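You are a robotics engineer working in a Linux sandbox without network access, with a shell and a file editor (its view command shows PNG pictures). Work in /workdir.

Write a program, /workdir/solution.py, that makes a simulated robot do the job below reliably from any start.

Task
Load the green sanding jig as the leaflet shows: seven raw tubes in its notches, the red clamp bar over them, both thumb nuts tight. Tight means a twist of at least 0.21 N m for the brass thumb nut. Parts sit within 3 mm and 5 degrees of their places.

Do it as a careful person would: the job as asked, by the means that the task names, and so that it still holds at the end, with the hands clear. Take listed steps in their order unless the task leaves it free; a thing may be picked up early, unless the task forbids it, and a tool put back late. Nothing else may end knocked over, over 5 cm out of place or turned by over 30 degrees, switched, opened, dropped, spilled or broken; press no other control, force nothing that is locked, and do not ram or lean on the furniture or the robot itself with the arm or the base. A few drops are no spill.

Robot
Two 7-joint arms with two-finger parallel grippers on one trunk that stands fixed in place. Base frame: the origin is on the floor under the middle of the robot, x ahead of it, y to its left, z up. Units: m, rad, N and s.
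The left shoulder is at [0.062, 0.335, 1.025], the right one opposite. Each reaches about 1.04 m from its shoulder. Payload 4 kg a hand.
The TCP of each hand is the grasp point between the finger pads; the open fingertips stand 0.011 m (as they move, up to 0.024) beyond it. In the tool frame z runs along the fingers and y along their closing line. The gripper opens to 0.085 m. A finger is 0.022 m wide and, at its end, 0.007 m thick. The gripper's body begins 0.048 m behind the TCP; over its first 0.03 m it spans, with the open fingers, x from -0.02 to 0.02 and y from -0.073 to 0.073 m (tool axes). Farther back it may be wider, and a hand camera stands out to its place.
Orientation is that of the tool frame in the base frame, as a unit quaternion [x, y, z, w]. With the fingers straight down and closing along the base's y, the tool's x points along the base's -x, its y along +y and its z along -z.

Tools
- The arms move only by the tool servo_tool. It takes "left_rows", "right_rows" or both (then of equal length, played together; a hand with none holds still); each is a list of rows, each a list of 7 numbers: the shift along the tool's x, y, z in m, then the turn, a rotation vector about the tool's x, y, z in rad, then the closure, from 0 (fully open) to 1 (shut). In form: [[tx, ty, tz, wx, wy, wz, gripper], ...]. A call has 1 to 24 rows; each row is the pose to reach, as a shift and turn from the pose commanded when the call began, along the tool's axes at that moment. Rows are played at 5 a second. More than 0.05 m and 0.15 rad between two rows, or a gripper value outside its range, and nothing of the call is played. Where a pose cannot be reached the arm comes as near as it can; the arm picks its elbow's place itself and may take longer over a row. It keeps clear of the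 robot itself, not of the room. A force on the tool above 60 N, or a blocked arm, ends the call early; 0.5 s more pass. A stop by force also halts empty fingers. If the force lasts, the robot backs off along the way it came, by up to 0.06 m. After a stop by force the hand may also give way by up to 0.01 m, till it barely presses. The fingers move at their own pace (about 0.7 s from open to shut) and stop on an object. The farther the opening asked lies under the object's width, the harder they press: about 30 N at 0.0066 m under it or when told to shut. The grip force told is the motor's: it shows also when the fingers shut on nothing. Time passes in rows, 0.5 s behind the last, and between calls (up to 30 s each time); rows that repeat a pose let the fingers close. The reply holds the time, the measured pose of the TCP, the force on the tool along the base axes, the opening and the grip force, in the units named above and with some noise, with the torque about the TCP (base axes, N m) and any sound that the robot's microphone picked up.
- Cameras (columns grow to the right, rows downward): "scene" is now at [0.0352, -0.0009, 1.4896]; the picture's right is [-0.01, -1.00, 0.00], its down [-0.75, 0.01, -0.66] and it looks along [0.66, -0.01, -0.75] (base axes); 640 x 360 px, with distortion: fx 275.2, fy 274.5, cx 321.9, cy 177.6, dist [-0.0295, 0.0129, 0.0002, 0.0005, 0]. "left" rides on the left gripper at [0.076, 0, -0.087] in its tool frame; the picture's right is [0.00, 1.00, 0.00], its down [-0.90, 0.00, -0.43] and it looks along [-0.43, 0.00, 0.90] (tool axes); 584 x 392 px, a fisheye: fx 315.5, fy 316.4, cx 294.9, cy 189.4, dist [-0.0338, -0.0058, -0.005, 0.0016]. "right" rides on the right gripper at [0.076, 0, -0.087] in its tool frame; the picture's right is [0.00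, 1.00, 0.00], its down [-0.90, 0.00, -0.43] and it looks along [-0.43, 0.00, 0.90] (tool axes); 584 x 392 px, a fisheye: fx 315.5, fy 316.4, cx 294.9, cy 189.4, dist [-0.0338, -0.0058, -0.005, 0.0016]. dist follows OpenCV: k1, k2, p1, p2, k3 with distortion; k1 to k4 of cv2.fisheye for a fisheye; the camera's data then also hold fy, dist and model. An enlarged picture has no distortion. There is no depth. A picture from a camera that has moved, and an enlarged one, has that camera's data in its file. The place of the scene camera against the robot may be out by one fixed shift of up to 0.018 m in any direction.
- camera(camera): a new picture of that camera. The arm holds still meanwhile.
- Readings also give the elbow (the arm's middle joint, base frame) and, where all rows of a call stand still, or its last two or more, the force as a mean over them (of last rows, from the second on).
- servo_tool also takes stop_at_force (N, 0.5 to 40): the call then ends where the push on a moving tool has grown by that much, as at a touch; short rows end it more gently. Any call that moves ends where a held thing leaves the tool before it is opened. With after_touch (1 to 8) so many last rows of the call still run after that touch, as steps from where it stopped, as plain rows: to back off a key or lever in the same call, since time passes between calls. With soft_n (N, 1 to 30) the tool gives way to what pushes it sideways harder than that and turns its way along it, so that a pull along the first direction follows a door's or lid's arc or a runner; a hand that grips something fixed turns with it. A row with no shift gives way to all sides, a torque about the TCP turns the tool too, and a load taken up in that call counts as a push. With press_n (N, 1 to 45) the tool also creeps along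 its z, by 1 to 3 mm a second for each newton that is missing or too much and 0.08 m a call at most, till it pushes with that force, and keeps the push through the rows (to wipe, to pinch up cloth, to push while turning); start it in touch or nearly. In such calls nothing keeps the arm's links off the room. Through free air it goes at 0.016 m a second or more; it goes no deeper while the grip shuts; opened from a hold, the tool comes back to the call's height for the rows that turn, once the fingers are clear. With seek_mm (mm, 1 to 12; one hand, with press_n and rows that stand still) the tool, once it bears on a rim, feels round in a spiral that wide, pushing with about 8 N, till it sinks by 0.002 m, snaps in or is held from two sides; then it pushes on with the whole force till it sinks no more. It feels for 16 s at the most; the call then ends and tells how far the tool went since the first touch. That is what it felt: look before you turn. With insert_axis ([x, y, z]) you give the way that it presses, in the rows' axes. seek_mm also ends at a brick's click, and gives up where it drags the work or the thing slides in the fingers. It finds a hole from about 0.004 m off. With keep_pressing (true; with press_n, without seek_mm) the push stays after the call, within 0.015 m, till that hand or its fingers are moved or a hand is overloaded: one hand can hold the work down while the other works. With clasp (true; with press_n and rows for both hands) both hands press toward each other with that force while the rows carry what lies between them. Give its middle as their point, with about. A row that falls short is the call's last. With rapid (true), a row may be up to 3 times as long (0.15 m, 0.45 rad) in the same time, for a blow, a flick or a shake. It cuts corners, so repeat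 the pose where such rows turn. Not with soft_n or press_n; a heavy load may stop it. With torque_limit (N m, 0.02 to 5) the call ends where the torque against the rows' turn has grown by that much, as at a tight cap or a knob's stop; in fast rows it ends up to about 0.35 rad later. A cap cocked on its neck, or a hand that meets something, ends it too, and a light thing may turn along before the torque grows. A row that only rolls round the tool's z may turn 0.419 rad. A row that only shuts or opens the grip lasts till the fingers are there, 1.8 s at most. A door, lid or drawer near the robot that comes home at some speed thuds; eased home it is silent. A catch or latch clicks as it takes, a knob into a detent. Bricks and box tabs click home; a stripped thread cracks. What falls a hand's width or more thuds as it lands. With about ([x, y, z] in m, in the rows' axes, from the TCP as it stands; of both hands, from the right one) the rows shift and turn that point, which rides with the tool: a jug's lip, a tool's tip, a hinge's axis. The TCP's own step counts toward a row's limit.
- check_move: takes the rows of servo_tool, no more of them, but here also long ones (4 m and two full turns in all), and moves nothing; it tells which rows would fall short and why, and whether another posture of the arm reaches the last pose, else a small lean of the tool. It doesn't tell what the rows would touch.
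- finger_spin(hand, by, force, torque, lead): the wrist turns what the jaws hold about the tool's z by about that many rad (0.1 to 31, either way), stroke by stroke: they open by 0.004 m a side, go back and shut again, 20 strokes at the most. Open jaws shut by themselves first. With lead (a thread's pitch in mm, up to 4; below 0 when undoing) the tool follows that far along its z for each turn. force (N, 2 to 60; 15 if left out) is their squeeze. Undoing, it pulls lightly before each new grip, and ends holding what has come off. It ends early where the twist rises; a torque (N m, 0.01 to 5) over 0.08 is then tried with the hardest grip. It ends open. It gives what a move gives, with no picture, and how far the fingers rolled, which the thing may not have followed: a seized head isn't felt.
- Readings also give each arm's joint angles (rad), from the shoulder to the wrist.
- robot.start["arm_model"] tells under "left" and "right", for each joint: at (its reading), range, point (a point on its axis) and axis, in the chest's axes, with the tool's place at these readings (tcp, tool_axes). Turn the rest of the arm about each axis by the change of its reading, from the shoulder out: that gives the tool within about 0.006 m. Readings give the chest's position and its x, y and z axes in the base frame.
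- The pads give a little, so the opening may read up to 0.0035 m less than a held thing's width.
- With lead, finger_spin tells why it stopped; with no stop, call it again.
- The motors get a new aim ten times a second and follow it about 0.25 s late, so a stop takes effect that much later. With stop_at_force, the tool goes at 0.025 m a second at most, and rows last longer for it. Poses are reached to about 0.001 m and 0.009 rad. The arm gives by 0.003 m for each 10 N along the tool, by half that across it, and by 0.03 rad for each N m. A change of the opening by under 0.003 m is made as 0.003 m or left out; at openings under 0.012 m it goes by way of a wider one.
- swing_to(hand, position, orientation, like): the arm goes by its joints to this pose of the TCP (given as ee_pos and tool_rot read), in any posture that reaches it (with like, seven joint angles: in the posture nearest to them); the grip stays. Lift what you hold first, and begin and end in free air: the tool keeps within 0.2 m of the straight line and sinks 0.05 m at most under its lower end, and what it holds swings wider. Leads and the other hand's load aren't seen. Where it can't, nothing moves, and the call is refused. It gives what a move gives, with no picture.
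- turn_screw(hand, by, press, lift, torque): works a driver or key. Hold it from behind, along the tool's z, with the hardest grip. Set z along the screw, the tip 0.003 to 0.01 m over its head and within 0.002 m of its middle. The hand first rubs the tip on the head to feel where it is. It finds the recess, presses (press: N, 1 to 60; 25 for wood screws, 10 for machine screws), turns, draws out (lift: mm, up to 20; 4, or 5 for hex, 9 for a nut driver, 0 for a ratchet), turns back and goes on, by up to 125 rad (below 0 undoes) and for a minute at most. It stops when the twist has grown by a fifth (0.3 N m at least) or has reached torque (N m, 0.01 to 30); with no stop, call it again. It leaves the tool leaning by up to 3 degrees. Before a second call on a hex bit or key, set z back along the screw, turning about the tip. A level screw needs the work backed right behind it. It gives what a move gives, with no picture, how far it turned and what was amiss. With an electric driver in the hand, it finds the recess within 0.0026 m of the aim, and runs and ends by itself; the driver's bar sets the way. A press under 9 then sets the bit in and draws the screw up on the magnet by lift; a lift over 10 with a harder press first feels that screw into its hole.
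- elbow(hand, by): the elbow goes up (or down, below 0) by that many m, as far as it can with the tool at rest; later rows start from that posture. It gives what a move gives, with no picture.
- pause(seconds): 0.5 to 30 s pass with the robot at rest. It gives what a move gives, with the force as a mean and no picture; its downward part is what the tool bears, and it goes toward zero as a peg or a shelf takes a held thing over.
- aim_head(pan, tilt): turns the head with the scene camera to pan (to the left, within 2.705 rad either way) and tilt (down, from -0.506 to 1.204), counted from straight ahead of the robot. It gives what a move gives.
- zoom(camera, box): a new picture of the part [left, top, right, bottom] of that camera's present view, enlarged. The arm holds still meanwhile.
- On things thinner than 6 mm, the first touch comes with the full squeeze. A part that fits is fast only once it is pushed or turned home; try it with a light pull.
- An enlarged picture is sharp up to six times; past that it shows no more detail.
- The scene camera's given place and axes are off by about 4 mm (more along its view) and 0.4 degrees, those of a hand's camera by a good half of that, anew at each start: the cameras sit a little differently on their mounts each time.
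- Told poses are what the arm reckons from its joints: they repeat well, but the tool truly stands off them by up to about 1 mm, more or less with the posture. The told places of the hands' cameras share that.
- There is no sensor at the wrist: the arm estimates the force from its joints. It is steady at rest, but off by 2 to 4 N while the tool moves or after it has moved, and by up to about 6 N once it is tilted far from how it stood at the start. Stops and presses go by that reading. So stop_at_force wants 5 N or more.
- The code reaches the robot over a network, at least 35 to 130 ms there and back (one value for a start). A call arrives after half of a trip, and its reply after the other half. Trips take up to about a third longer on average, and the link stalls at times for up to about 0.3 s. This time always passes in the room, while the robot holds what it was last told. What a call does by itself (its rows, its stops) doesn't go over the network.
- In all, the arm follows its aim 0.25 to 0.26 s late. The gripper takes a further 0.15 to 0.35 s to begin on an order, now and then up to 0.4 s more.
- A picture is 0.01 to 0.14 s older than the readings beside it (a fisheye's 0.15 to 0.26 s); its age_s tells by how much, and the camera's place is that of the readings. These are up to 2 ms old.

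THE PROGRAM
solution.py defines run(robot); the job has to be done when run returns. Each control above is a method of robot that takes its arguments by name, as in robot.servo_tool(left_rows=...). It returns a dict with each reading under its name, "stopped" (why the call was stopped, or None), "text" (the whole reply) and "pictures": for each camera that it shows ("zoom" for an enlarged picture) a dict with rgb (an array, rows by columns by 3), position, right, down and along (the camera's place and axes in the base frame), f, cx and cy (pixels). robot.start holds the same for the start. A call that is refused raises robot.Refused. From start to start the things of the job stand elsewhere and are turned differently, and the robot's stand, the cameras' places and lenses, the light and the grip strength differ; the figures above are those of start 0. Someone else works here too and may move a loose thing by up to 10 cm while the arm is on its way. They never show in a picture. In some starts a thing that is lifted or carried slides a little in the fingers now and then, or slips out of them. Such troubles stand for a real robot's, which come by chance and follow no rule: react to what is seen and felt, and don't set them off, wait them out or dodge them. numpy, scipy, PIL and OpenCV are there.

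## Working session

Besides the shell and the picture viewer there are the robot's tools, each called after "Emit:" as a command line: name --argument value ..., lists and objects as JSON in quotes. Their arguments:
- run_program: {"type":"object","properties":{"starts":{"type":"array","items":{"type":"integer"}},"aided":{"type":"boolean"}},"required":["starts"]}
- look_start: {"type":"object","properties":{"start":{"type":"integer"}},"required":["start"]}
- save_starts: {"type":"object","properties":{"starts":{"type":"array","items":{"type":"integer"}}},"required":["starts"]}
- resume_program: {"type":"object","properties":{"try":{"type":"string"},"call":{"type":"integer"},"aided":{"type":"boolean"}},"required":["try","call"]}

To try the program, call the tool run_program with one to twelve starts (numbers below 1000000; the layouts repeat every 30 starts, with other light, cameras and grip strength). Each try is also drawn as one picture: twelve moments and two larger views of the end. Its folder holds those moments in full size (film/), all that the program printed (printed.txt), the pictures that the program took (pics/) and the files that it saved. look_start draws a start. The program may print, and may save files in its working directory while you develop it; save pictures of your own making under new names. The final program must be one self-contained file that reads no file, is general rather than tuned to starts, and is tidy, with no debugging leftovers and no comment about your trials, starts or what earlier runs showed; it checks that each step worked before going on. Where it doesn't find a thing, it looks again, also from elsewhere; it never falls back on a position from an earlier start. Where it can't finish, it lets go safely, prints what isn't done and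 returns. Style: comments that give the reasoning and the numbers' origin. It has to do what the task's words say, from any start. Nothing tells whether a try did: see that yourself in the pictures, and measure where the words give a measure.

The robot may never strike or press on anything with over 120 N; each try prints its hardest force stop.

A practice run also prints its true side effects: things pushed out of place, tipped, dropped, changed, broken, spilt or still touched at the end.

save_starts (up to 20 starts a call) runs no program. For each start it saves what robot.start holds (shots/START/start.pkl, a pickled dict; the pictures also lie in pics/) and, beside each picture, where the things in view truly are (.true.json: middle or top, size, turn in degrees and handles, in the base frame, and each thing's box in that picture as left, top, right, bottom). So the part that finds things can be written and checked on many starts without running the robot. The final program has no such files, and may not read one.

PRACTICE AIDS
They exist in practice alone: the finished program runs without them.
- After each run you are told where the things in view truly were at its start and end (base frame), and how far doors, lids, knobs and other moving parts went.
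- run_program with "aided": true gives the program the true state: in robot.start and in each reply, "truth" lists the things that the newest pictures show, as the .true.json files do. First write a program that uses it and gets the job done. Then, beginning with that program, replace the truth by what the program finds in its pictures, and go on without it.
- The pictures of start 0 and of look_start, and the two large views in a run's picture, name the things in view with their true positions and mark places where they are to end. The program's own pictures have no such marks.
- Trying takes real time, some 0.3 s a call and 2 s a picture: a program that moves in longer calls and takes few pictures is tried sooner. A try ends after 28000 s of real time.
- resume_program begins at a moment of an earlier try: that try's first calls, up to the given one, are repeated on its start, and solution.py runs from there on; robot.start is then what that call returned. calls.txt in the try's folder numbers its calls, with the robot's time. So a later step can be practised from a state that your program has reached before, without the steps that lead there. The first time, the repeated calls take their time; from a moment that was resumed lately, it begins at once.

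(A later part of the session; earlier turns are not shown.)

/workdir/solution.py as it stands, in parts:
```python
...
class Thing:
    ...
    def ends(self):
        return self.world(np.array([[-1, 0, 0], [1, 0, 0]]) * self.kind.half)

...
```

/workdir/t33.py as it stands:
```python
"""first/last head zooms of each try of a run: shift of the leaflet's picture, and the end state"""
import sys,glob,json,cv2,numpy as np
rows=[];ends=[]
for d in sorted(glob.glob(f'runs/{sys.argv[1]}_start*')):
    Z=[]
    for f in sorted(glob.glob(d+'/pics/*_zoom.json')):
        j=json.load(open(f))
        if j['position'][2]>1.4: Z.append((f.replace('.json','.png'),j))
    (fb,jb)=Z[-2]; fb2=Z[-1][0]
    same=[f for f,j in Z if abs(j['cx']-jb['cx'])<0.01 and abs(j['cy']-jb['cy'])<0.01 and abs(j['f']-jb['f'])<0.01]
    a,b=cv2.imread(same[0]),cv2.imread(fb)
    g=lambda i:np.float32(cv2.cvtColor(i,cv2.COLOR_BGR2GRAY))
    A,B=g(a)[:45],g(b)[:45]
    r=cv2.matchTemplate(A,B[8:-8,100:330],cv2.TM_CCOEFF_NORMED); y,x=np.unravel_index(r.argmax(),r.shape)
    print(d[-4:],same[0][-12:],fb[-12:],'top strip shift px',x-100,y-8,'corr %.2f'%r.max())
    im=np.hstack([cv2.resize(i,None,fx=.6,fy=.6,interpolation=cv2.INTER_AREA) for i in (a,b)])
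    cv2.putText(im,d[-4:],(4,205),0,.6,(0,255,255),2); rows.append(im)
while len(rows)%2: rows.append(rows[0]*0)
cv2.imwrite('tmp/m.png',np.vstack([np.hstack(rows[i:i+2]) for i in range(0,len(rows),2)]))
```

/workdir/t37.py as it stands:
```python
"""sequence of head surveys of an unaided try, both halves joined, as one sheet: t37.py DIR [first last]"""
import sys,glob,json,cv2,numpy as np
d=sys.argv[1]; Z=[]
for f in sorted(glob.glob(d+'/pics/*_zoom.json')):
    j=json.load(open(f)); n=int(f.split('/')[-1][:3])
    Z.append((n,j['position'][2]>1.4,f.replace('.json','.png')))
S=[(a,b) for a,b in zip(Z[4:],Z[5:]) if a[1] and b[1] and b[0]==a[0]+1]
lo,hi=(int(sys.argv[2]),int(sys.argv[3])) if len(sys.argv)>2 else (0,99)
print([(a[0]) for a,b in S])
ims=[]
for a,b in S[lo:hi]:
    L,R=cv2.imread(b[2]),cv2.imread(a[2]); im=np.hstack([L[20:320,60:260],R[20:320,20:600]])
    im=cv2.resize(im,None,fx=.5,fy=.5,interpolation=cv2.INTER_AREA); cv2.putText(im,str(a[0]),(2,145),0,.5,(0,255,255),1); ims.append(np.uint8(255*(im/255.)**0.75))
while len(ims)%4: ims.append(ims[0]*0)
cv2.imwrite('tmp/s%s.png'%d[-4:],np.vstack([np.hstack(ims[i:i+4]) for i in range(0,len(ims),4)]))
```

Emit:
run_program --starts '[1124,1125,1126,1127,1128,1129,1130,1131,1132,1133,1134,1135]' --aided false

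```text
start 1124: the program ran to its end; ended at 1134 s after 577 calls; force stops 0; side effects: none; picture: runs/062_start1124/film.png
truly, at the start (base frame, m): raw tube middle [0.717, -0.38, 0.762], turned -2.0 degrees; raw tube middle [0.718, -0.349, 0.762], turned -2.0 degrees; raw tube middle [0.719, -0.318, 0.762], turned -2.0 degrees; raw tube middle [0.72, -0.287, 0.762], turned -2.0 degrees; raw tube middle [0.677, 0.017, 0.757], turned 114.0 degrees; raw tube middle [0.722, -0.225, 0.762], turned -2.0 degrees; raw tube middle [0.723, -0.194, 0.762], turned -2.0 degrees; red clamp bar middle [0.743, 0.153, 0.746], turned 1.0 degrees; brass thumb nut middle [0.639, 0.258, 0.748], turned 176.0 degrees; brass thumb nut middle [0.735, 0.234, 0.748], turned 164.0 degrees; long wooden cradle middle [0.72, -0.287, 0.751], turned -2.0 degrees
truly, at the end (base frame, m): raw tube middle [0.735, -0.106, 0.768], turned 0.0 degrees; raw tube middle [0.736, -0.077, 0.768], turned 0.0 degrees; raw tube middle [0.735, -0.049, 0.768], turned 0.0 degrees; raw tube middle [0.736, -0.022, 0.768], turned 0.0 degrees; raw tube middle [0.735, 0.062, 0.768], turned 180.0 degrees; raw tube middle [0.735, 0.007, 0.768], turned 0.0 degrees; raw tube middle [0.735, 0.034, 0.768], turned 0.0 degrees; red clamp bar middle [0.625, -0.021, 0.78], turned -90.0 degrees; brass thumb nut middle [0.625, -0.135, 0.794], turned 152.0 degrees; brass thumb nut middle [0.625, 0.091, 0.794], turned 142.0 degrees; long wooden cradle middle [0.72, -0.288, 0.751], turned -2.0 degrees
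Done: the jig is loaded and both nuts are tight.

start 1125: the program ran to its end; ended at 1129 s after 577 calls; force stops 0; side effects: none; picture: runs/062_start1125/film.png
truly, at the start (base frame, m): raw tube middle [0.628, -0.327, 0.762], turned 1.0 degrees; raw tube middle [0.628, -0.296, 0.762], turned 1.0 degrees; raw tube middle [0.628, -0.265, 0.762], turned 1.0 degrees; raw tube middle [0.627, -0.234, 0.762], turned 1.0 degrees; raw tube middle [0.627, -0.203, 0.762], turned 1.0 degrees; raw tube middle [0.627, -0.172, 0.762], turned 1.0 degrees; raw tube middle [0.626, -0.141, 0.762], turned 1.0 degrees; red clamp bar middle [0.687, 0.23, 0.746], turned -16.0 degrees; brass thumb nut middle [0.74, 0.337, 0.748], turned -44.0 degrees; brass thumb nut middle [0.549, 0.311, 0.748], turned -66.0 degrees; long wooden cradle middle [0.627, -0.234, 0.751], turned 1.0 degrees
truly, at the end (base frame, m): raw tube middle [0.685, -0.056, 0.768], turned 0.0 degrees; raw tube middle [0.685, -0.028, 0.768], turned 0.0 degrees; raw tube middle [0.685, 0.001, 0.768], turned 0.0 degrees; raw tube middle [0.685, 0.028, 0.768], turned 0.0 degrees; raw tube middle [0.684, 0.056, 0.768], turned 0.0 degrees; raw tube middle [0.685, 0.084, 0.768], turned 0.0 degrees; raw tube middle [0.685, 0.112, 0.768], turned 0.0 degrees; red clamp bar middle [0.575, 0.028, 0.78], turned -90.0 degrees; brass thumb nut middle [0.575, -0.085, 0.794], turned -45.0 degrees; brass thumb nut middle [0.575, 0.141, 0.794], turned -90.0 degrees; long wooden cradle middle [0.627, -0.235, 0.751], turned 1.0 degrees
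Done: the jig is loaded and both nuts are tight.

start 1126: the program ran to its end; ended at 1163 s after 580 calls; force stops 0; side effects: none; picture: runs/062_start1126/film.png
truly, at the start (base frame, m): raw tube middle [0.763, -0.307, 0.746], turned 4.0 degrees; raw tube middle [0.675, -0.251, 0.762], turned 1.0 degrees; raw tube middle [0.674, -0.22, 0.762], turned 1.0 degrees; raw tube middle [0.673, -0.189, 0.762], turned 1.0 degrees; raw tube middle [0.672, -0.158, 0.762], turned 1.0 degrees; raw tube middle [0.672, -0.127, 0.762], turned 1.0 degrees; raw tube middle [0.671, -0.096, 0.762], turned 1.0 degrees; red clamp bar middle [0.629, 0.291, 0.746], turned -3.0 degrees; brass thumb nut middle [0.664, 0.349, 0.748], turned 99.0 degrees; brass thumb nut middle [0.544, 0.376, 0.748], turned 58.0 degrees; long wooden cradle middle [0.673, -0.189, 0.751], turned 1.0 degrees; leaflet middle [0.919, 0.078, 0.885], turned -90.0 degrees
truly, at the end (base frame, m): raw tube middle [0.685, -0.006, 0.768], turned 0.0 degrees; raw tube middle [0.685, 0.022, 0.768], turned 0.0 degrees; raw tube middle [0.685, 0.05, 0.768], turned 0.0 degrees; raw tube middle [0.684, 0.078, 0.768], turned 0.0 degrees; raw tube middle [0.685, 0.106, 0.768], turned 0.0 degrees; raw tube middle [0.685, 0.134, 0.768], turned 0.0 degrees; raw tube middle [0.685, 0.162, 0.768], turned 0.0 degrees; red clamp bar middle [0.575, 0.079, 0.78], turned -90.0 degrees; brass thumb nut middle [0.575, 0.191, 0.794], turned 76.0 degrees; brass thumb nut middle [0.575, -0.035, 0.794], turned 79.0 degrees; long wooden cradle middle [0.673, -0.189, 0.751], turned 1.0 degrees
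Done: the jig is loaded and both nuts are tight.

start 1127: the program ran to its end; ended at 1139 s after 576 calls; force stops 0; side effects: none; picture: runs/062_start1127/film.png
truly, at the start (base frame, m): raw tube middle [0.663, -0.327, 0.762], turned -2.0 degrees; raw tube middle [0.664, -0.296, 0.762], turned -2.0 degrees; raw tube middle [0.67, 0.002, 0.756], turned 48.0 degrees; raw tube middle [0.666, -0.234, 0.762], turned -2.0 degrees; raw tube middle [0.667, -0.203, 0.762], turned -2.0 degrees; raw tube middle [0.668, -0.172, 0.762], turned -2.0 degrees; raw tube middle [0.669, -0.141, 0.762], turned -2.0 degrees; red clamp bar middle [0.705, 0.202, 0.746], turned -1.0 degrees; brass thumb nut middle [0.67, 0.29, 0.748], turned 23.0 degrees; brass thumb nut middle [0.724, 0.344, 0.748], turned 147.0 degrees; long wooden cradle middle [0.666, -0.234, 0.751], turned -2.0 degrees
truly, at the end (base frame, m): raw tube middle [0.684, -0.056, 0.768], turned 0.0 degrees; raw tube middle [0.685, -0.028, 0.768], turned 0.0 degrees; raw tube middle [0.684, 0.112, 0.768], turned 0.0 degrees; raw tube middle [0.685, 0.001, 0.768], turned 0.0 degrees; raw tube middle [0.685, 0.028, 0.768], turned 0.0 degrees; raw tube middle [0.685, 0.056, 0.768], turned 0.0 degrees; raw tube middle [0.685, 0.084, 0.768], turned 0.0 degrees; red clamp bar middle [0.575, 0.027, 0.78], turned -90.0 degrees; brass thumb nut middle [0.575, 0.141, 0.794], turned -3.0 degrees; brass thumb nut middle [0.575, -0.085, 0.794], turned 141.0 degrees; long wooden cradle middle [0.666, -0.234, 0.751], turned -2.0 degrees
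Done: the jig is loaded and both nuts are tight.

start 1128: the program ran to its end; ended at 1102 s after 576 calls; force stops 0; side effects: none; picture: runs/062_start1128/film.png
truly, at the start (base frame, m): raw tube middle [0.686, -0.33, 0.762], turned 2.0 degrees; raw tube middle [0.685, -0.299, 0.762], turned 2.0 degrees; raw tube middle [0.684, -0.268, 0.762], turned 2.0 degrees; raw tube middle [0.682, -0.237, 0.762], turned 2.0 degrees; raw tube middle [0.681, -0.206, 0.762], turned 2.0 degrees; raw tube middle [0.65, 0.098, 0.757], turned -46.0 degrees; raw tube middle [0.636, -0.147, 0.762], turned -177.0 degrees; red clamp bar middle [0.651, 0.199, 0.746], turned 1.0 degrees; brass thumb nut middle [0.693, 0.255, 0.748], turned -115.0 degrees; brass thumb nut middle [0.608, 0.252, 0.748], turned 122.0 degrees; long wooden cradle middle [0.682, -0.237, 0.751], turned 2.0 degrees
truly, at the end (base frame, m): raw tube middle [0.685, -0.056, 0.768], turned 0.0 degrees; raw tube middle [0.685, -0.028, 0.768], turned 0.0 degrees; raw tube middle [0.685, 0.001, 0.768], turned 0.0 degrees; raw tube middle [0.685, 0.028, 0.768], turned 0.0 degrees; raw tube middle [0.686, 0.056, 0.768], turned 0.0 degrees; raw tube middle [0.684, 0.112, 0.768], turned 0.0 degrees; raw tube middle [0.685, 0.084, 0.768], turned 180.0 degrees; red clamp bar middle [0.576, 0.027, 0.78], turned -90.0 degrees; brass thumb nut middle [0.575, -0.085, 0.794], turned -117.0 degrees; brass thumb nut middle [0.575, 0.141, 0.794], turned 101.0 degrees; long wooden cradle middle [0.682, -0.238, 0.751], turned 3.0 degrees
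Done: the jig is loaded and both nuts are tight.

start 1129: the program ran to its end; ended at 1177 s after 579 calls; force stops 0; side effects: none; picture: runs/062_start1129/film.png
truly, at the start (base frame, m): raw tube middle [0.677, -0.284, 0.762], turned -2.0 degrees; raw tube middle [0.679, -0.253, 0.762], turned -2.0 degrees; raw tube middle [0.68, -0.222, 0.762], turned -2.0 degrees; raw tube middle [0.681, -0.191, 0.762], turned -2.0 degrees; raw tube middle [0.635, 0.154, 0.759], turned 76.0 degrees; raw tube middle [0.684, -0.129, 0.762], turned -2.0 degrees; raw tube middle [0.685, -0.098, 0.762], turned -2.0 degrees; red clamp bar middle [0.652, 0.287, 0.746], turned -11.0 degrees; brass thumb nut middle [0.66, 0.392, 0.748], turned 158.0 degrees; brass thumb nut middle [0.552, 0.359, 0.748], turned 142.0 degrees; long wooden cradle middle [0.681, -0.191, 0.751], turned -2.0 degrees
truly, at the end (base frame, m): raw tube middle [0.686, -0.006, 0.768], turned 0.0 degrees; raw tube middle [0.686, 0.022, 0.768], turned 0.0 degrees; raw tube middle [0.685, 0.051, 0.768], turned 0.0 degrees; raw tube middle [0.685, 0.079, 0.768], turned 0.0 degrees; raw tube middle [0.684, 0.163, 0.768], turned 180.0 degrees; raw tube middle [0.685, 0.106, 0.768], turned 0.0 degrees; raw tube middle [0.685, 0.134, 0.768], turned 0.0 degrees; red clamp bar middle [0.574, 0.078, 0.78], turned -90.0 degrees; brass thumb nut middle [0.575, -0.035, 0.794], turned 159.0 degrees; brass thumb nut middle [0.575, 0.191, 0.794], turned -150.0 degrees; long wooden cradle middle [0.681, -0.192, 0.751], turned -2.0 degrees
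Done: the jig is loaded and both nuts are tight.

start 1130: the program ran to its end; ended at 1154 s after 576 calls; force stops 0; side effects: none; picture: runs/062_start1130/film.png
truly, at the start (base frame, m): raw tube middle [0.716, -0.29, 0.762], turned -1.0 degrees; raw tube middle [0.716, -0.259, 0.762], turned -1.0 degrees; raw tube middle [0.717, -0.228, 0.762], turned -1.0 degrees; raw tube middle [0.718, -0.197, 0.762], turned -1.0 degrees; raw tube middle [0.718, -0.166, 0.762], turned -1.0 degrees; raw tube middle [0.74, 0.081, 0.756], turned 52.0 degrees; raw tube middle [0.72, -0.104, 0.762], turned -1.0 degrees; red clamp bar middle [0.715, 0.278, 0.746], turned 0.0 degrees; brass thumb nut middle [0.793, 0.371, 0.748], turned 87.0 degrees; brass thumb nut middle [0.658, 0.361, 0.748], turned -107.0 degrees
truly, at the end (base frame, m): raw tube middle [0.735, -0.006, 0.768], turned 0.0 degrees; raw tube middle [0.734, 0.022, 0.768], turned 0.0 degrees; raw tube middle [0.735, 0.05, 0.768], turned 0.0 degrees; raw tube middle [0.734, 0.078, 0.768], turned 0.0 degrees; raw tube middle [0.735, 0.106, 0.768], turned 0.0 degrees; raw tube middle [0.734, 0.163, 0.768], turned 0.0 degrees; raw tube middle [0.735, 0.134, 0.768], turned 0.0 degrees; red clamp bar middle [0.626, 0.079, 0.78], turned -90.0 degrees; brass thumb nut middle [0.625, -0.035, 0.794], turned 100.0 degrees; brass thumb nut middle [0.625, 0.191, 0.794], turned -132.0 degrees
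Done: the jig is loaded and both nuts are tight.

start 1131: the program ran to its end; ended at 1188 s after 597 calls; force stops 0; side effects: none; picture: runs/062_start1131/film.png
truly, at the start (base frame, m): raw tube middle [0.685, -0.373, 0.762], turned 0.0 degrees; raw tube middle [0.685, -0.342, 0.762], turned 0.0 degrees; raw tube middle [0.685, -0.311, 0.762], turned 0.0 degrees; raw tube middle [0.685, -0.28, 0.762], turned 0.0 degrees; raw tube middle [0.617, 0.005, 0.757], turned 85.0 degrees; raw tube middle [0.685, -0.218, 0.762], turned 0.0 degrees; raw tube middle [0.715, -0.019, 0.756], turned 79.0 degrees; red clamp bar middle [0.675, 0.158, 0.746], turned -2.0 degrees; brass thumb nut middle [0.571, 0.249, 0.748], turned -78.0 degrees; brass thumb nut middle [0.699, 0.219, 0.748], turned -117.0 degrees; long wooden cradle middle [0.685, -0.28, 0.751], turned 0.0 degrees
truly, at the end (base frame, m): raw tube middle [0.684, -0.106, 0.768], turned 0.0 degrees; raw tube middle [0.685, -0.078, 0.768], turned 0.0 degrees; raw tube middle [0.685, -0.049, 0.768], turned 0.0 degrees; raw tube middle [0.685, -0.021, 0.768], turned 0.0 degrees; raw tube middle [0.685, 0.006, 0.768], turned 0.0 degrees; raw tube middle [0.685, 0.034, 0.768], turned 0.0 degrees; raw tube middle [0.685, 0.062, 0.768], turned 0.0 degrees; red clamp bar middle [0.576, -0.022, 0.78], turned -90.0 degrees; brass thumb nut middle [0.575, 0.091, 0.794], turned -98.0 degrees; brass thumb nut middle [0.575, -0.135, 0.794], turned -118.0 degrees; long wooden cradle middle [0.685, -0.28, 0.751], turned 0.0 degrees
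Done: the jig is loaded and both nuts are tight.

start 1132: the program ran to its end; ended at 1183 s after 577 calls; force stops 0; side effects: none; picture: runs/062_start1132/film.png
truly, at the start (base frame, m): raw tube middle [0.699, -0.284, 0.762], turned -4.0 degrees; raw tube middle [0.701, -0.253, 0.762], turned -4.0 degrees; raw tube middle [0.704, -0.222, 0.762], turned -4.0 degrees; raw tube middle [0.706, -0.191, 0.762], turned -4.0 degrees; raw tube middle [0.708, -0.16, 0.762], turned -4.0 degrees; raw tube middle [0.71, -0.129, 0.762], turned -4.0 degrees; raw tube middle [0.713, -0.098, 0.762], turned -4.0 degrees; red clamp bar middle [0.688, 0.237, 0.746], turned -173.0 degrees; brass thumb nut middle [0.59, 0.314, 0.748], turned -150.0 degrees; brass thumb nut middle [0.831, 0.344, 0.748], turned -107.0 degrees; long wooden cradle middle [0.706, -0.191, 0.751], turned -4.0 degrees
truly, at the end (base frame, m): raw tube middle [0.735, -0.006, 0.768], turned 0.0 degrees; raw tube middle [0.734, 0.022, 0.768], turned 0.0 degrees; raw tube middle [0.735, 0.05, 0.768], turned 0.0 degrees; raw tube middle [0.734, 0.078, 0.768], turned 0.0 degrees; raw tube middle [0.735, 0.107, 0.768], turned 0.0 degrees; raw tube middle [0.735, 0.135, 0.768], turned 0.0 degrees; raw tube middle [0.735, 0.163, 0.768], turned 0.0 degrees; red clamp bar middle [0.625, 0.078, 0.78], turned 90.0 degrees; brass thumb nut middle [0.625, 0.191, 0.794], turned -169.0 degrees; brass thumb nut middle [0.625, -0.035, 0.794], turned -85.0 degrees; long wooden cradle middle [0.706, -0.191, 0.751], turned -4.0 degrees
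Done: the jig is loaded and both nuts are tight.

start 1133: the program ran to its end; ended at 1267 s after 622 calls; force stops 0; side effects: none; picture: runs/062_start1133/film.png
truly, at the start (base frame, m): raw tube middle [0.672, -0.375, 0.762], turned -1.0 degrees; raw tube middle [0.672, -0.344, 0.762], turned -1.0 degrees; raw tube middle [0.673, -0.313, 0.762], turned -1.0 degrees; raw tube middle [0.674, -0.282, 0.762], turned -1.0 degrees; raw tube middle [0.674, -0.251, 0.762], turned -1.0 degrees; raw tube middle [0.77, -0.017, 0.756], turned -91.0 degrees; raw tube middle [0.635, 0.069, 0.757], turned 120.0 degrees; red clamp bar middle [0.637, 0.172, 0.746], turned -4.0 degrees; brass thumb nut middle [0.662, 0.263, 0.748], turned 133.0 degrees; brass thumb nut middle [0.837, 0.239, 0.748], turned -22.0 degrees; long wooden cradle middle [0.674, -0.282, 0.751], turned -1.0 degrees
truly, at the end (base frame, m): raw tube middle [0.685, -0.106, 0.768], turned 0.0 degrees; raw tube middle [0.684, -0.078, 0.768], turned 0.0 degrees; raw tube middle [0.685, -0.049, 0.768], turned 0.0 degrees; raw tube middle [0.686, -0.021, 0.768], turned 0.0 degrees; raw tube middle [0.685, 0.006, 0.768], turned 0.0 degrees; raw tube middle [0.686, 0.034, 0.768], turned 180.0 degrees; raw tube middle [0.686, 0.062, 0.768], turned 0.0 degrees; red clamp bar middle [0.576, -0.023, 0.78], turned -90.0 degrees; brass thumb nut middle [0.575, 0.091, 0.794], turned 113.0 degrees; brass thumb nut middle [0.575, -0.135, 0.794], turned -47.0 degrees; long wooden cradle middle [0.674, -0.283, 0.751], turned -1.0 degrees
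Done: the jig is loaded and both nuts are tight.

start 1134: the program ran to its end; ended at 1166 s after 593 calls; force stops 0; side effects: none; picture: runs/062_start1134/film.png
truly, at the start (base frame, m): raw tube middle [0.662, -0.438, 0.762], turned -2.0 degrees; raw tube middle [0.663, -0.407, 0.762], turned -2.0 degrees; raw tube middle [0.664, -0.376, 0.762], turned -2.0 degrees; raw tube middle [0.666, -0.345, 0.762], turned -2.0 degrees; raw tube middle [0.667, -0.314, 0.762], turned -2.0 degrees; raw tube middle [0.668, -0.283, 0.762], turned -2.0 degrees; raw tube middle [0.682, -0.221, 0.746], turned 2.0 degrees; red clamp bar middle [0.647, 0.094, 0.746], turned 1.0 degrees; brass thumb nut middle [0.728, 0.222, 0.748], turned 67.0 degrees; brass thumb nut middle [0.833, 0.17, 0.748], turned -2.0 degrees; long wooden cradle middle [0.666, -0.345, 0.751], turned -2.0 degrees
truly, at the end (base frame, m): raw tube middle [0.685, -0.128, 0.768], turned 0.0 degrees; raw tube middle [0.686, -0.099, 0.768], turned 0.0 degrees; raw tube middle [0.686, -0.071, 0.768], turned 0.0 degrees; raw tube middle [0.685, -0.044, 0.768], turned 0.0 degrees; raw tube middle [0.685, -0.016, 0.768], turned 0.0 degrees; raw tube middle [0.685, 0.012, 0.768], turned 0.0 degrees; raw tube middle [0.685, -0.156, 0.768], turned 0.0 degrees; red clamp bar middle [0.576, -0.073, 0.78], turned -90.0 degrees; brass thumb nut middle [0.575, -0.185, 0.794], turned -8.0 degrees; brass thumb nut middle [0.575, 0.041, 0.794], turned 17.0 degrees; long wooden cradle middle [0.666, -0.346, 0.751], turned -2.0 degrees
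Looking again: the fingers do not hold the tube
Done: the jig is loaded and both nuts are tight.

start 1135: the program ran to its end; ended at 1143 s after 576 calls; force stops 0; side effects: none; picture: runs/062_start1135/film.png
truly, at the start (base frame, m): raw tube middle [0.666, -0.371, 0.762], turned 0.0 degrees; raw tube middle [0.666, -0.34, 0.762], turned 0.0 degrees; raw tube middle [0.666, -0.309, 0.762], turned 0.0 degrees; raw tube middle [0.666, -0.278, 0.762], turned 0.0 degrees; raw tube middle [0.666, -0.247, 0.762], turned 0.0 degrees; raw tube middle [0.665, -0.216, 0.762], turned 0.0 degrees; raw tube middle [0.727, 0.056, 0.757], turned -71.0 degrees; red clamp bar middle [0.694, 0.153, 0.746], turned -5.0 degrees; brass thumb nut middle [0.62, 0.271, 0.748], turned 71.0 degrees; brass thumb nut middle [0.753, 0.218, 0.748], turned -95.0 degrees; long wooden cradle middle [0.666, -0.278, 0.751], turned 0.0 degrees; dustpan middle [0.77, 0.6, 1.129], turned 0.0 degrees
truly, at the end (base frame, m): raw tube middle [0.685, -0.106, 0.768], turned 0.0 degrees; raw tube middle [0.686, -0.078, 0.768], turned 0.0 degrees; raw tube middle [0.685, -0.05, 0.768], turned 0.0 degrees; raw tube middle [0.685, -0.022, 0.768], turned 0.0 degrees; raw tube middle [0.685, 0.006, 0.768], turned 0.0 degrees; raw tube middle [0.684, 0.034, 0.768], turned 0.0 degrees; raw tube middle [0.685, 0.063, 0.768], turned 0.0 degrees; red clamp bar middle [0.575, -0.022, 0.78], turned -90.0 degrees; brass thumb nut middle [0.575, 0.091, 0.794], turned 72.0 degrees; brass thumb nut middle [0.575, -0.135, 0.794], turned -104.0 degrees; long wooden cradle middle [0.666, -0.278, 0.751], turned 0.0 degrees
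Done: the jig is loaded and both nuts are tight.
```

```bash
cd /workdir && md5sum solution.py; python3 t33.py 062; cp tmp/m.png tmp/ends.png; python3 t37.py runs/062_start1134 5 9
```

```text
38e0577f8b726e3ac43b448b08dbe374  solution.py
1124 051_zoom.png 628_zoom.png top strip shift px 0 0 corr 1.00
1125 052_zoom.png 629_zoom.png top strip shift px 0 0 corr 1.00
1126 052_zoom.png 633_zoom.png top strip shift px 0 0 corr 1.00
1127 050_zoom.png 628_zoom.png top strip shift px 0 0 corr 1.00
1128 051_zoom.png 627_zoom.png top strip shift px 0 0 corr 1.00
1129 053_zoom.png 632_zoom.png top strip shift px 0 0 corr 1.00
1130 051_zoom.png 629_zoom.png top strip shift px 0 0 corr 1.00
1131 052_zoom.png 650_zoom.png top strip shift px 0 0 corr 1.00
1132 052_zoom.png 631_zoom.png top strip shift px 0 0 corr 1.00
1133 052_zoom.png 677_zoom.png top strip shift px 0 0 corr 1.00
1134 049_zoom.png 645_zoom.png top strip shift px 0 0 corr 1.00
1135 052_zoom.png 628_zoom.png top strip shift px 0 0 corr 1.00
[49, 73, 97, 120, 143, 165, 186, 203, 226, 250, 270, 291, 645]
```

Emit:
run_program --starts '[1136,1137,1138,1139,1140,1141]' --aided false

```text
start 1136: the program ran to its end; ended at 1200 s after 657 calls; force stops 0; side effects: none; picture: runs/063_start1136/film.png
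truly, at the start (base frame, m): raw tube middle [0.708, -0.231, 0.762], turned -4.0 degrees; raw tube middle [0.711, -0.2, 0.762], turned -4.0 degrees; raw tube middle [0.713, -0.169, 0.762], turned -4.0 degrees; raw tube middle [0.715, -0.138, 0.762], turned -4.0 degrees; raw tube middle [0.718, -0.107, 0.762], turned -4.0 degrees; raw tube middle [0.643, 0.242, 0.756], turned -56.0 degrees; raw tube middle [0.722, -0.045, 0.762], turned -4.0 degrees; red clamp bar middle [0.721, 0.341, 0.746], turned -2.0 degrees; brass thumb nut middle [0.78, 0.404, 0.748], turned -61.0 degrees; brass thumb nut middle [0.663, 0.422, 0.748], turned -29.0 degrees; long wooden cradle middle [0.715, -0.138, 0.751], turned -4.0 degrees
truly, at the end (base frame, m): raw tube middle [0.735, 0.044, 0.768], turned 0.0 degrees; raw tube middle [0.735, 0.072, 0.768], turned 0.0 degrees; raw tube middle [0.735, 0.1, 0.768], turned 0.0 degrees; raw tube middle [0.736, 0.128, 0.768], turned 0.0 degrees; raw tube middle [0.734, 0.157, 0.768], turned 0.0 degrees; raw tube middle [0.736, 0.213, 0.768], turned 0.0 degrees; raw tube middle [0.734, 0.184, 0.768], turned 0.0 degrees; red clamp bar middle [0.625, 0.129, 0.78], turned -90.0 degrees; brass thumb nut middle [0.625, 0.015, 0.794], turned -29.0 degrees; brass thumb nut middle [0.625, 0.241, 0.794], turned -5.0 degrees
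Looking again: the fingers do not hold the nut
Done: the jig is loaded and both nuts are tight.

start 1137: the program ran to its end; ended at 1118 s after 579 calls; force stops 0; side effects: none; picture: runs/063_start1137/film.png
truly, at the start (base frame, m): raw tube middle [0.685, -0.323, 0.762], turned 0.0 degrees; raw tube middle [0.738, -0.359, 0.746], turned -1.0 degrees; raw tube middle [0.685, -0.261, 0.762], turned 0.0 degrees; raw tube middle [0.685, -0.23, 0.762], turned 0.0 degrees; raw tube middle [0.685, -0.199, 0.762], turned 0.0 degrees; raw tube middle [0.685, -0.168, 0.762], turned 0.0 degrees; raw tube middle [0.685, -0.137, 0.762], turned 0.0 degrees; red clamp bar middle [0.662, 0.331, 0.746], turned 8.0 degrees; brass thumb nut middle [0.76, 0.223, 0.748], turned 35.0 degrees; brass thumb nut middle [0.574, 0.221, 0.748], turned -84.0 degrees; long wooden cradle middle [0.685, -0.23, 0.751], turned 0.0 degrees
truly, at the end (base frame, m): raw tube middle [0.686, 0.112, 0.768], turned 0.0 degrees; raw tube middle [0.686, -0.056, 0.768], turned 0.0 degrees; raw tube middle [0.685, -0.029, 0.768], turned 0.0 degrees; raw tube middle [0.685, 0.0, 0.768], turned 0.0 degrees; raw tube middle [0.686, 0.028, 0.768], turned 0.0 degrees; raw tube middle [0.686, 0.056, 0.768], turned 0.0 degrees; raw tube middle [0.686, 0.084, 0.768], turned 0.0 degrees; red clamp bar middle [0.575, 0.028, 0.78], turned -90.0 degrees; brass thumb nut middle [0.575, -0.085, 0.794], turned 29.0 degrees; brass thumb nut middle [0.575, 0.141, 0.794], turned -85.0 degrees; long wooden cradle middle [0.685, -0.232, 0.751], turned 0.0 degrees
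Done: the jig is loaded and both nuts are tight.

start 1138: the program ran to its end; ended at 1110 s after 576 calls; force stops 0; side effects: none; picture: runs/063_start1138/film.png
truly, at the start (base frame, m): raw tube middle [0.67, -0.279, 0.762], turned 4.0 degrees; raw tube middle [0.667, -0.248, 0.762], turned 4.0 degrees; raw tube middle [0.665, -0.217, 0.762], turned 4.0 degrees; raw tube middle [0.663, -0.186, 0.762], turned 4.0 degrees; raw tube middle [0.656, 0.108, 0.756], turned -62.0 degrees; raw tube middle [0.658, -0.124, 0.762], turned 4.0 degrees; raw tube middle [0.655, -0.093, 0.762], turned 4.0 degrees; red clamp bar middle [0.675, 0.277, 0.746], turned 0.0 degrees; brass thumb nut middle [0.771, 0.348, 0.748], turned 44.0 degrees; brass thumb nut middle [0.589, 0.336, 0.748], turned 32.0 degrees; long wooden cradle middle [0.663, -0.186, 0.751], turned 4.0 degrees
truly, at the end (base frame, m): raw tube middle [0.685, -0.006, 0.768], turned 0.0 degrees; raw tube middle [0.685, 0.022, 0.768], turned 0.0 degrees; raw tube middle [0.684, 0.051, 0.768], turned 0.0 degrees; raw tube middle [0.685, 0.079, 0.768], turned 0.0 degrees; raw tube middle [0.685, 0.161, 0.768], turned 0.0 degrees; raw tube middle [0.684, 0.106, 0.768], turned 0.0 degrees; raw tube middle [0.686, 0.135, 0.768], turned 0.0 degrees; red clamp bar middle [0.575, 0.077, 0.78], turned -90.0 degrees; brass thumb nut middle [0.575, -0.035, 0.794], turned 43.0 degrees; brass thumb nut middle [0.575, 0.191, 0.794], turned 12.0 degrees; long wooden cradle middle [0.662, -0.186, 0.751], turned 4.0 degrees
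Done: the jig is loaded and both nuts are tight.

start 1139: the program ran to its end; ended at 1195 s after 614 calls; force stops 0; side effects: none; picture: runs/063_start1139/film.png
truly, at the start (base frame, m): raw tube middle [0.671, -0.228, 0.762], turned 1.0 degrees; raw tube middle [0.647, -0.019, 0.746], turned 1.0 degrees; raw tube middle [0.67, -0.166, 0.762], turned 1.0 degrees; raw tube middle [0.669, -0.135, 0.762], turned 1.0 degrees; raw tube middle [0.669, -0.104, 0.762], turned 1.0 degrees; raw tube middle [0.668, -0.073, 0.762], turned 1.0 degrees; raw tube middle [0.627, 0.182, 0.759], turned -102.0 degrees; red clamp bar middle [0.675, 0.308, 0.746], turned -2.0 degrees; brass thumb nut middle [0.644, 0.401, 0.748], turned -141.0 degrees; brass thumb nut middle [0.731, 0.422, 0.748], turned 173.0 degrees; long wooden cradle middle [0.669, -0.135, 0.751], turned 1.0 degrees
truly, at the end (base frame, m): raw tube middle [0.685, 0.129, 0.768], turned 0.0 degrees; raw tube middle [0.685, 0.044, 0.768], turned 0.0 degrees; raw tube middle [0.685, 0.072, 0.768], turned 0.0 degrees; raw tube middle [0.685, 0.1, 0.768], turned 0.0 degrees; raw tube middle [0.685, 0.157, 0.768], turned 0.0 degrees; raw tube middle [0.685, 0.184, 0.768], turned 0.0 degrees; raw tube middle [0.685, 0.212, 0.768], turned 0.0 degrees; red clamp bar middle [0.575, 0.127, 0.78], turned -90.0 degrees; brass thumb nut middle [0.575, 0.241, 0.794], turned -138.0 degrees; brass thumb nut middle [0.575, 0.015, 0.794], turned -173.0 degrees
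Looking again: the fingers do not hold the nut
Done: the jig is loaded and both nuts are tight.

start 1140: the program ran to its end; ended at 1120 s after 576 calls; force stops 0; side effects: none; picture: runs/063_start1140/film.png
truly, at the start (base frame, m): raw tube middle [0.706, -0.374, 0.762], turned -2.0 degrees; raw tube middle [0.707, -0.343, 0.762], turned -2.0 degrees; raw tube middle [0.709, -0.312, 0.762], turned -2.0 degrees; raw tube middle [0.71, -0.281, 0.762], turned -2.0 degrees; raw tube middle [0.711, -0.25, 0.762], turned -2.0 degrees; raw tube middle [0.712, -0.219, 0.762], turned -2.0 degrees; raw tube middle [0.714, -0.188, 0.762], turned -2.0 degrees; red clamp bar middle [0.755, 0.157, 0.746], turned 2.0 degrees; brass thumb nut middle [0.584, 0.228, 0.748], turned -80.0 degrees; brass thumb nut middle [0.708, 0.257, 0.748], turned -104.0 degrees; long wooden cradle middle [0.71, -0.281, 0.751], turned -2.0 degrees
truly, at the end (base frame, m): raw tube middle [0.735, -0.106, 0.768], turned 0.0 degrees; raw tube middle [0.735, -0.078, 0.768], turned 0.0 degrees; raw tube middle [0.734, -0.05, 0.768], turned 0.0 degrees; raw tube middle [0.735, -0.022, 0.768], turned 0.0 degrees; raw tube middle [0.735, 0.007, 0.768], turned 0.0 degrees; raw tube middle [0.735, 0.034, 0.768], turned 0.0 degrees; raw tube middle [0.735, 0.063, 0.768], turned 0.0 degrees; red clamp bar middle [0.624, -0.022, 0.78], turned -90.0 degrees; brass thumb nut middle [0.625, 0.091, 0.794], turned -81.0 degrees; brass thumb nut middle [0.625, -0.135, 0.794], turned -110.0 degrees; long wooden cradle middle [0.71, -0.281, 0.751], turned -2.0 degrees
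Done: the jig is loaded and both nuts are tight.

start 1141: the program ran to its end; ended at 1143 s after 582 calls; force stops 0; side effects: none; picture: runs/063_start1141/film.png
truly, at the start (base frame, m): raw tube middle [0.661, -0.327, 0.762], turned -3.0 degrees; raw tube middle [0.663, -0.296, 0.762], turned -3.0 degrees; raw tube middle [0.664, -0.265, 0.762], turned -3.0 degrees; raw tube middle [0.665, -0.234, 0.762], turned -3.0 degrees; raw tube middle [0.61, 0.1, 0.758], turned -96.0 degrees; raw tube middle [0.668, -0.172, 0.762], turned -3.0 degrees; raw tube middle [0.669, -0.141, 0.762], turned -3.0 degrees; red clamp bar middle [0.66, 0.195, 0.746], turned -179.0 degrees; brass thumb nut middle [0.593, 0.355, 0.748], turned 20.0 degrees; brass thumb nut middle [0.528, 0.277, 0.748], turned 109.0 degrees; long wooden cradle middle [0.665, -0.234, 0.751], turned -3.0 degrees
truly, at the end (base frame, m): raw tube middle [0.684, -0.056, 0.768], turned 0.0 degrees; raw tube middle [0.684, -0.028, 0.768], turned 0.0 degrees; raw tube middle [0.684, 0.001, 0.768], turned 0.0 degrees; raw tube middle [0.685, 0.028, 0.768], turned 0.0 degrees; raw tube middle [0.685, 0.112, 0.768], turned 0.0 degrees; raw tube middle [0.686, 0.056, 0.768], turned 0.0 degrees; raw tube middle [0.684, 0.084, 0.768], turned 0.0 degrees; red clamp bar middle [0.575, 0.027, 0.78], turned 90.0 degrees; brass thumb nut middle [0.575, -0.085, 0.794], turned -170.0 degrees; brass thumb nut middle [0.575, 0.141, 0.794], turned 85.0 degrees; long wooden cradle middle [0.665, -0.234, 0.751], turned -2.0 degrees
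Done: the jig is loaded and both nuts are tight.
```

```bash
cd /workdir; md5sum solution.py runs/06[123]_start*/solution.py | cut -c1-32 | sort | uniq -c; grep -n -E "open\(|pickle|truth|^import|^from|print\(" solution.py; python3 t33.py 063; python3 - <<'E'
import glob,cv2,numpy as np
ims=[]
for d in sorted(glob.glob('runs/06[23]_start*')):
    im=cv2.imread(sorted(glob.glob(d+'/pics/*_zoom.png'))[-2])[:300,:600]
    im=cv2.resize(im,None,fx=.43,fy=.43,interpolation=cv2.INTER_AREA); im=np.uint8(255*(im/255.)**.75)
    cv2.putText(im,d[-4:],(200,124),0,.5,(0,255,255),1); ims.append(im)
cv2.imwrite('tmp/ends.png',np.vstack([np.hstack(ims[i:i+6]) for i in range(0,18,6)]))
E
python3 t37.py runs/062_start1134 5 9; python3 t37.py runs/063_start1136 8 12; python3 t37.py runs/063_start1139 9 13; python3 -c "
import cv2,numpy as np
cv2.imwrite('tmp/m2.png',np.vstack([cv2.imread('tmp/s%d.png'%s) for s in (1134,1136,1139)]))"; cat runs/06[123]_start*/printed.txt | cut -c1-100 | sort | uniq -c
```

```text
     31 38e0577f8b726e3ac43b448b08dbe374
11:import contextlib
12:import functools
13:import heapq
14:import itertools
16:import cv2
17:import numpy as np
18:from scipy.spatial.transform import Rotation
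1186:                print('Looking again: %s' % setback)
1506:        print('Done: the jig is loaded and both nuts are tight.')
1511:        print('Not done, as %s: %s.' % (trouble, ', '.join(job.undone())))
1136 051_zoom.png 711_zoom.png top strip shift px 0 0 corr 1.00
1137 051_zoom.png 630_zoom.png top strip shift px 0 0 corr 1.00
1138 049_zoom.png 627_zoom.png top strip shift px 0 0 corr 1.00
1139 049_zoom.png 667_zoom.png top strip shift px 0 0 corr 1.00
1140 051_zoom.png 627_zoom.png top strip shift px 0 0 corr 1.00
1141 050_zoom.png 634_zoom.png top strip shift px 0 0 corr 1.00
[49, 73, 97, 120, 143, 165, 186, 203, 226, 250, 270, 291, 645]
[51, 78, 102, 124, 147, 168, 190, 211, 235, 251, 271, 291, 711]
[49, 75, 99, 122, 144, 166, 187, 208, 233, 257, 276, 292, 312, 667]
     30 Done: the jig is loaded and both nuts are tight.
      1 Looking again: stopped in row 11 (left hand): the held thing left the tool
      1 Looking again: stopped in row 5 (left hand): the held thing left the tool
      1 Looking again: stopped in row 6 (left hand): the held thing left the tool
      1 Looking again: stopped in row 9 (left hand): the force on the tool changed by as much as was asked
      1 Looking again: stopped in row 9 (left hand): the held thing left the tool
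      4 Looking again: the fingers do not hold the nut
      1 Looking again: the fingers do not hold the tube
```

View /workdir/tmp/ends.png

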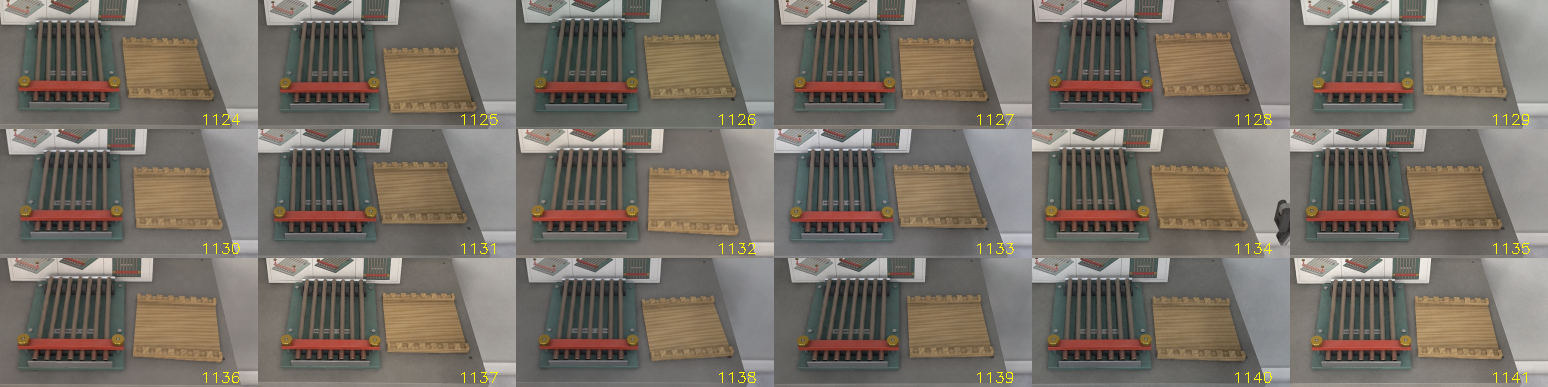

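View /workdir/tmp/m2.png

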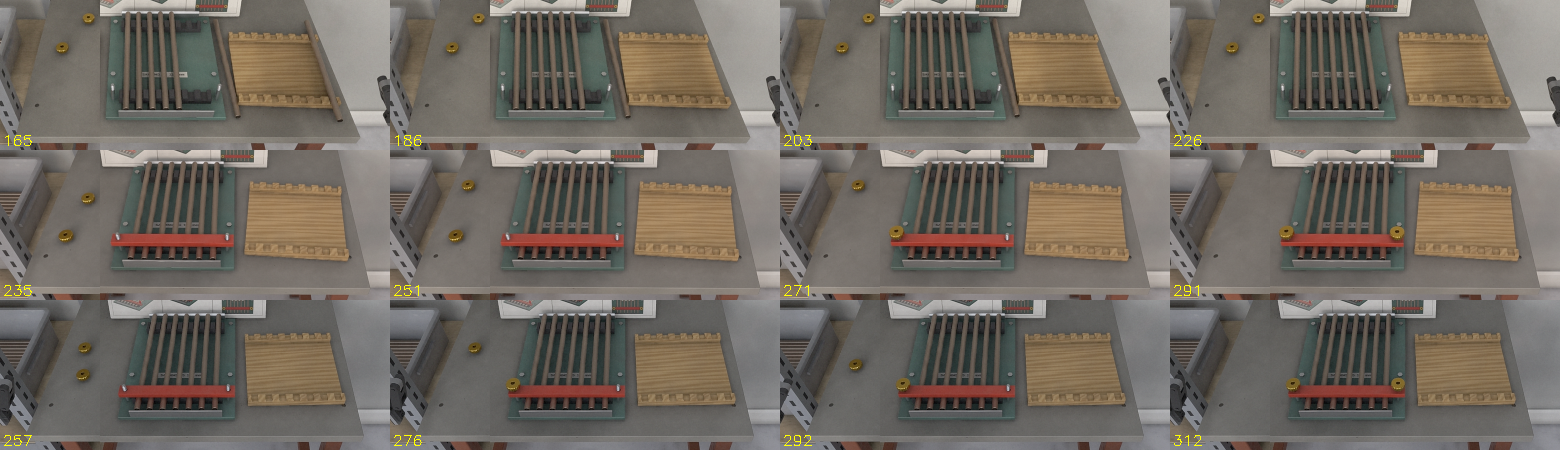

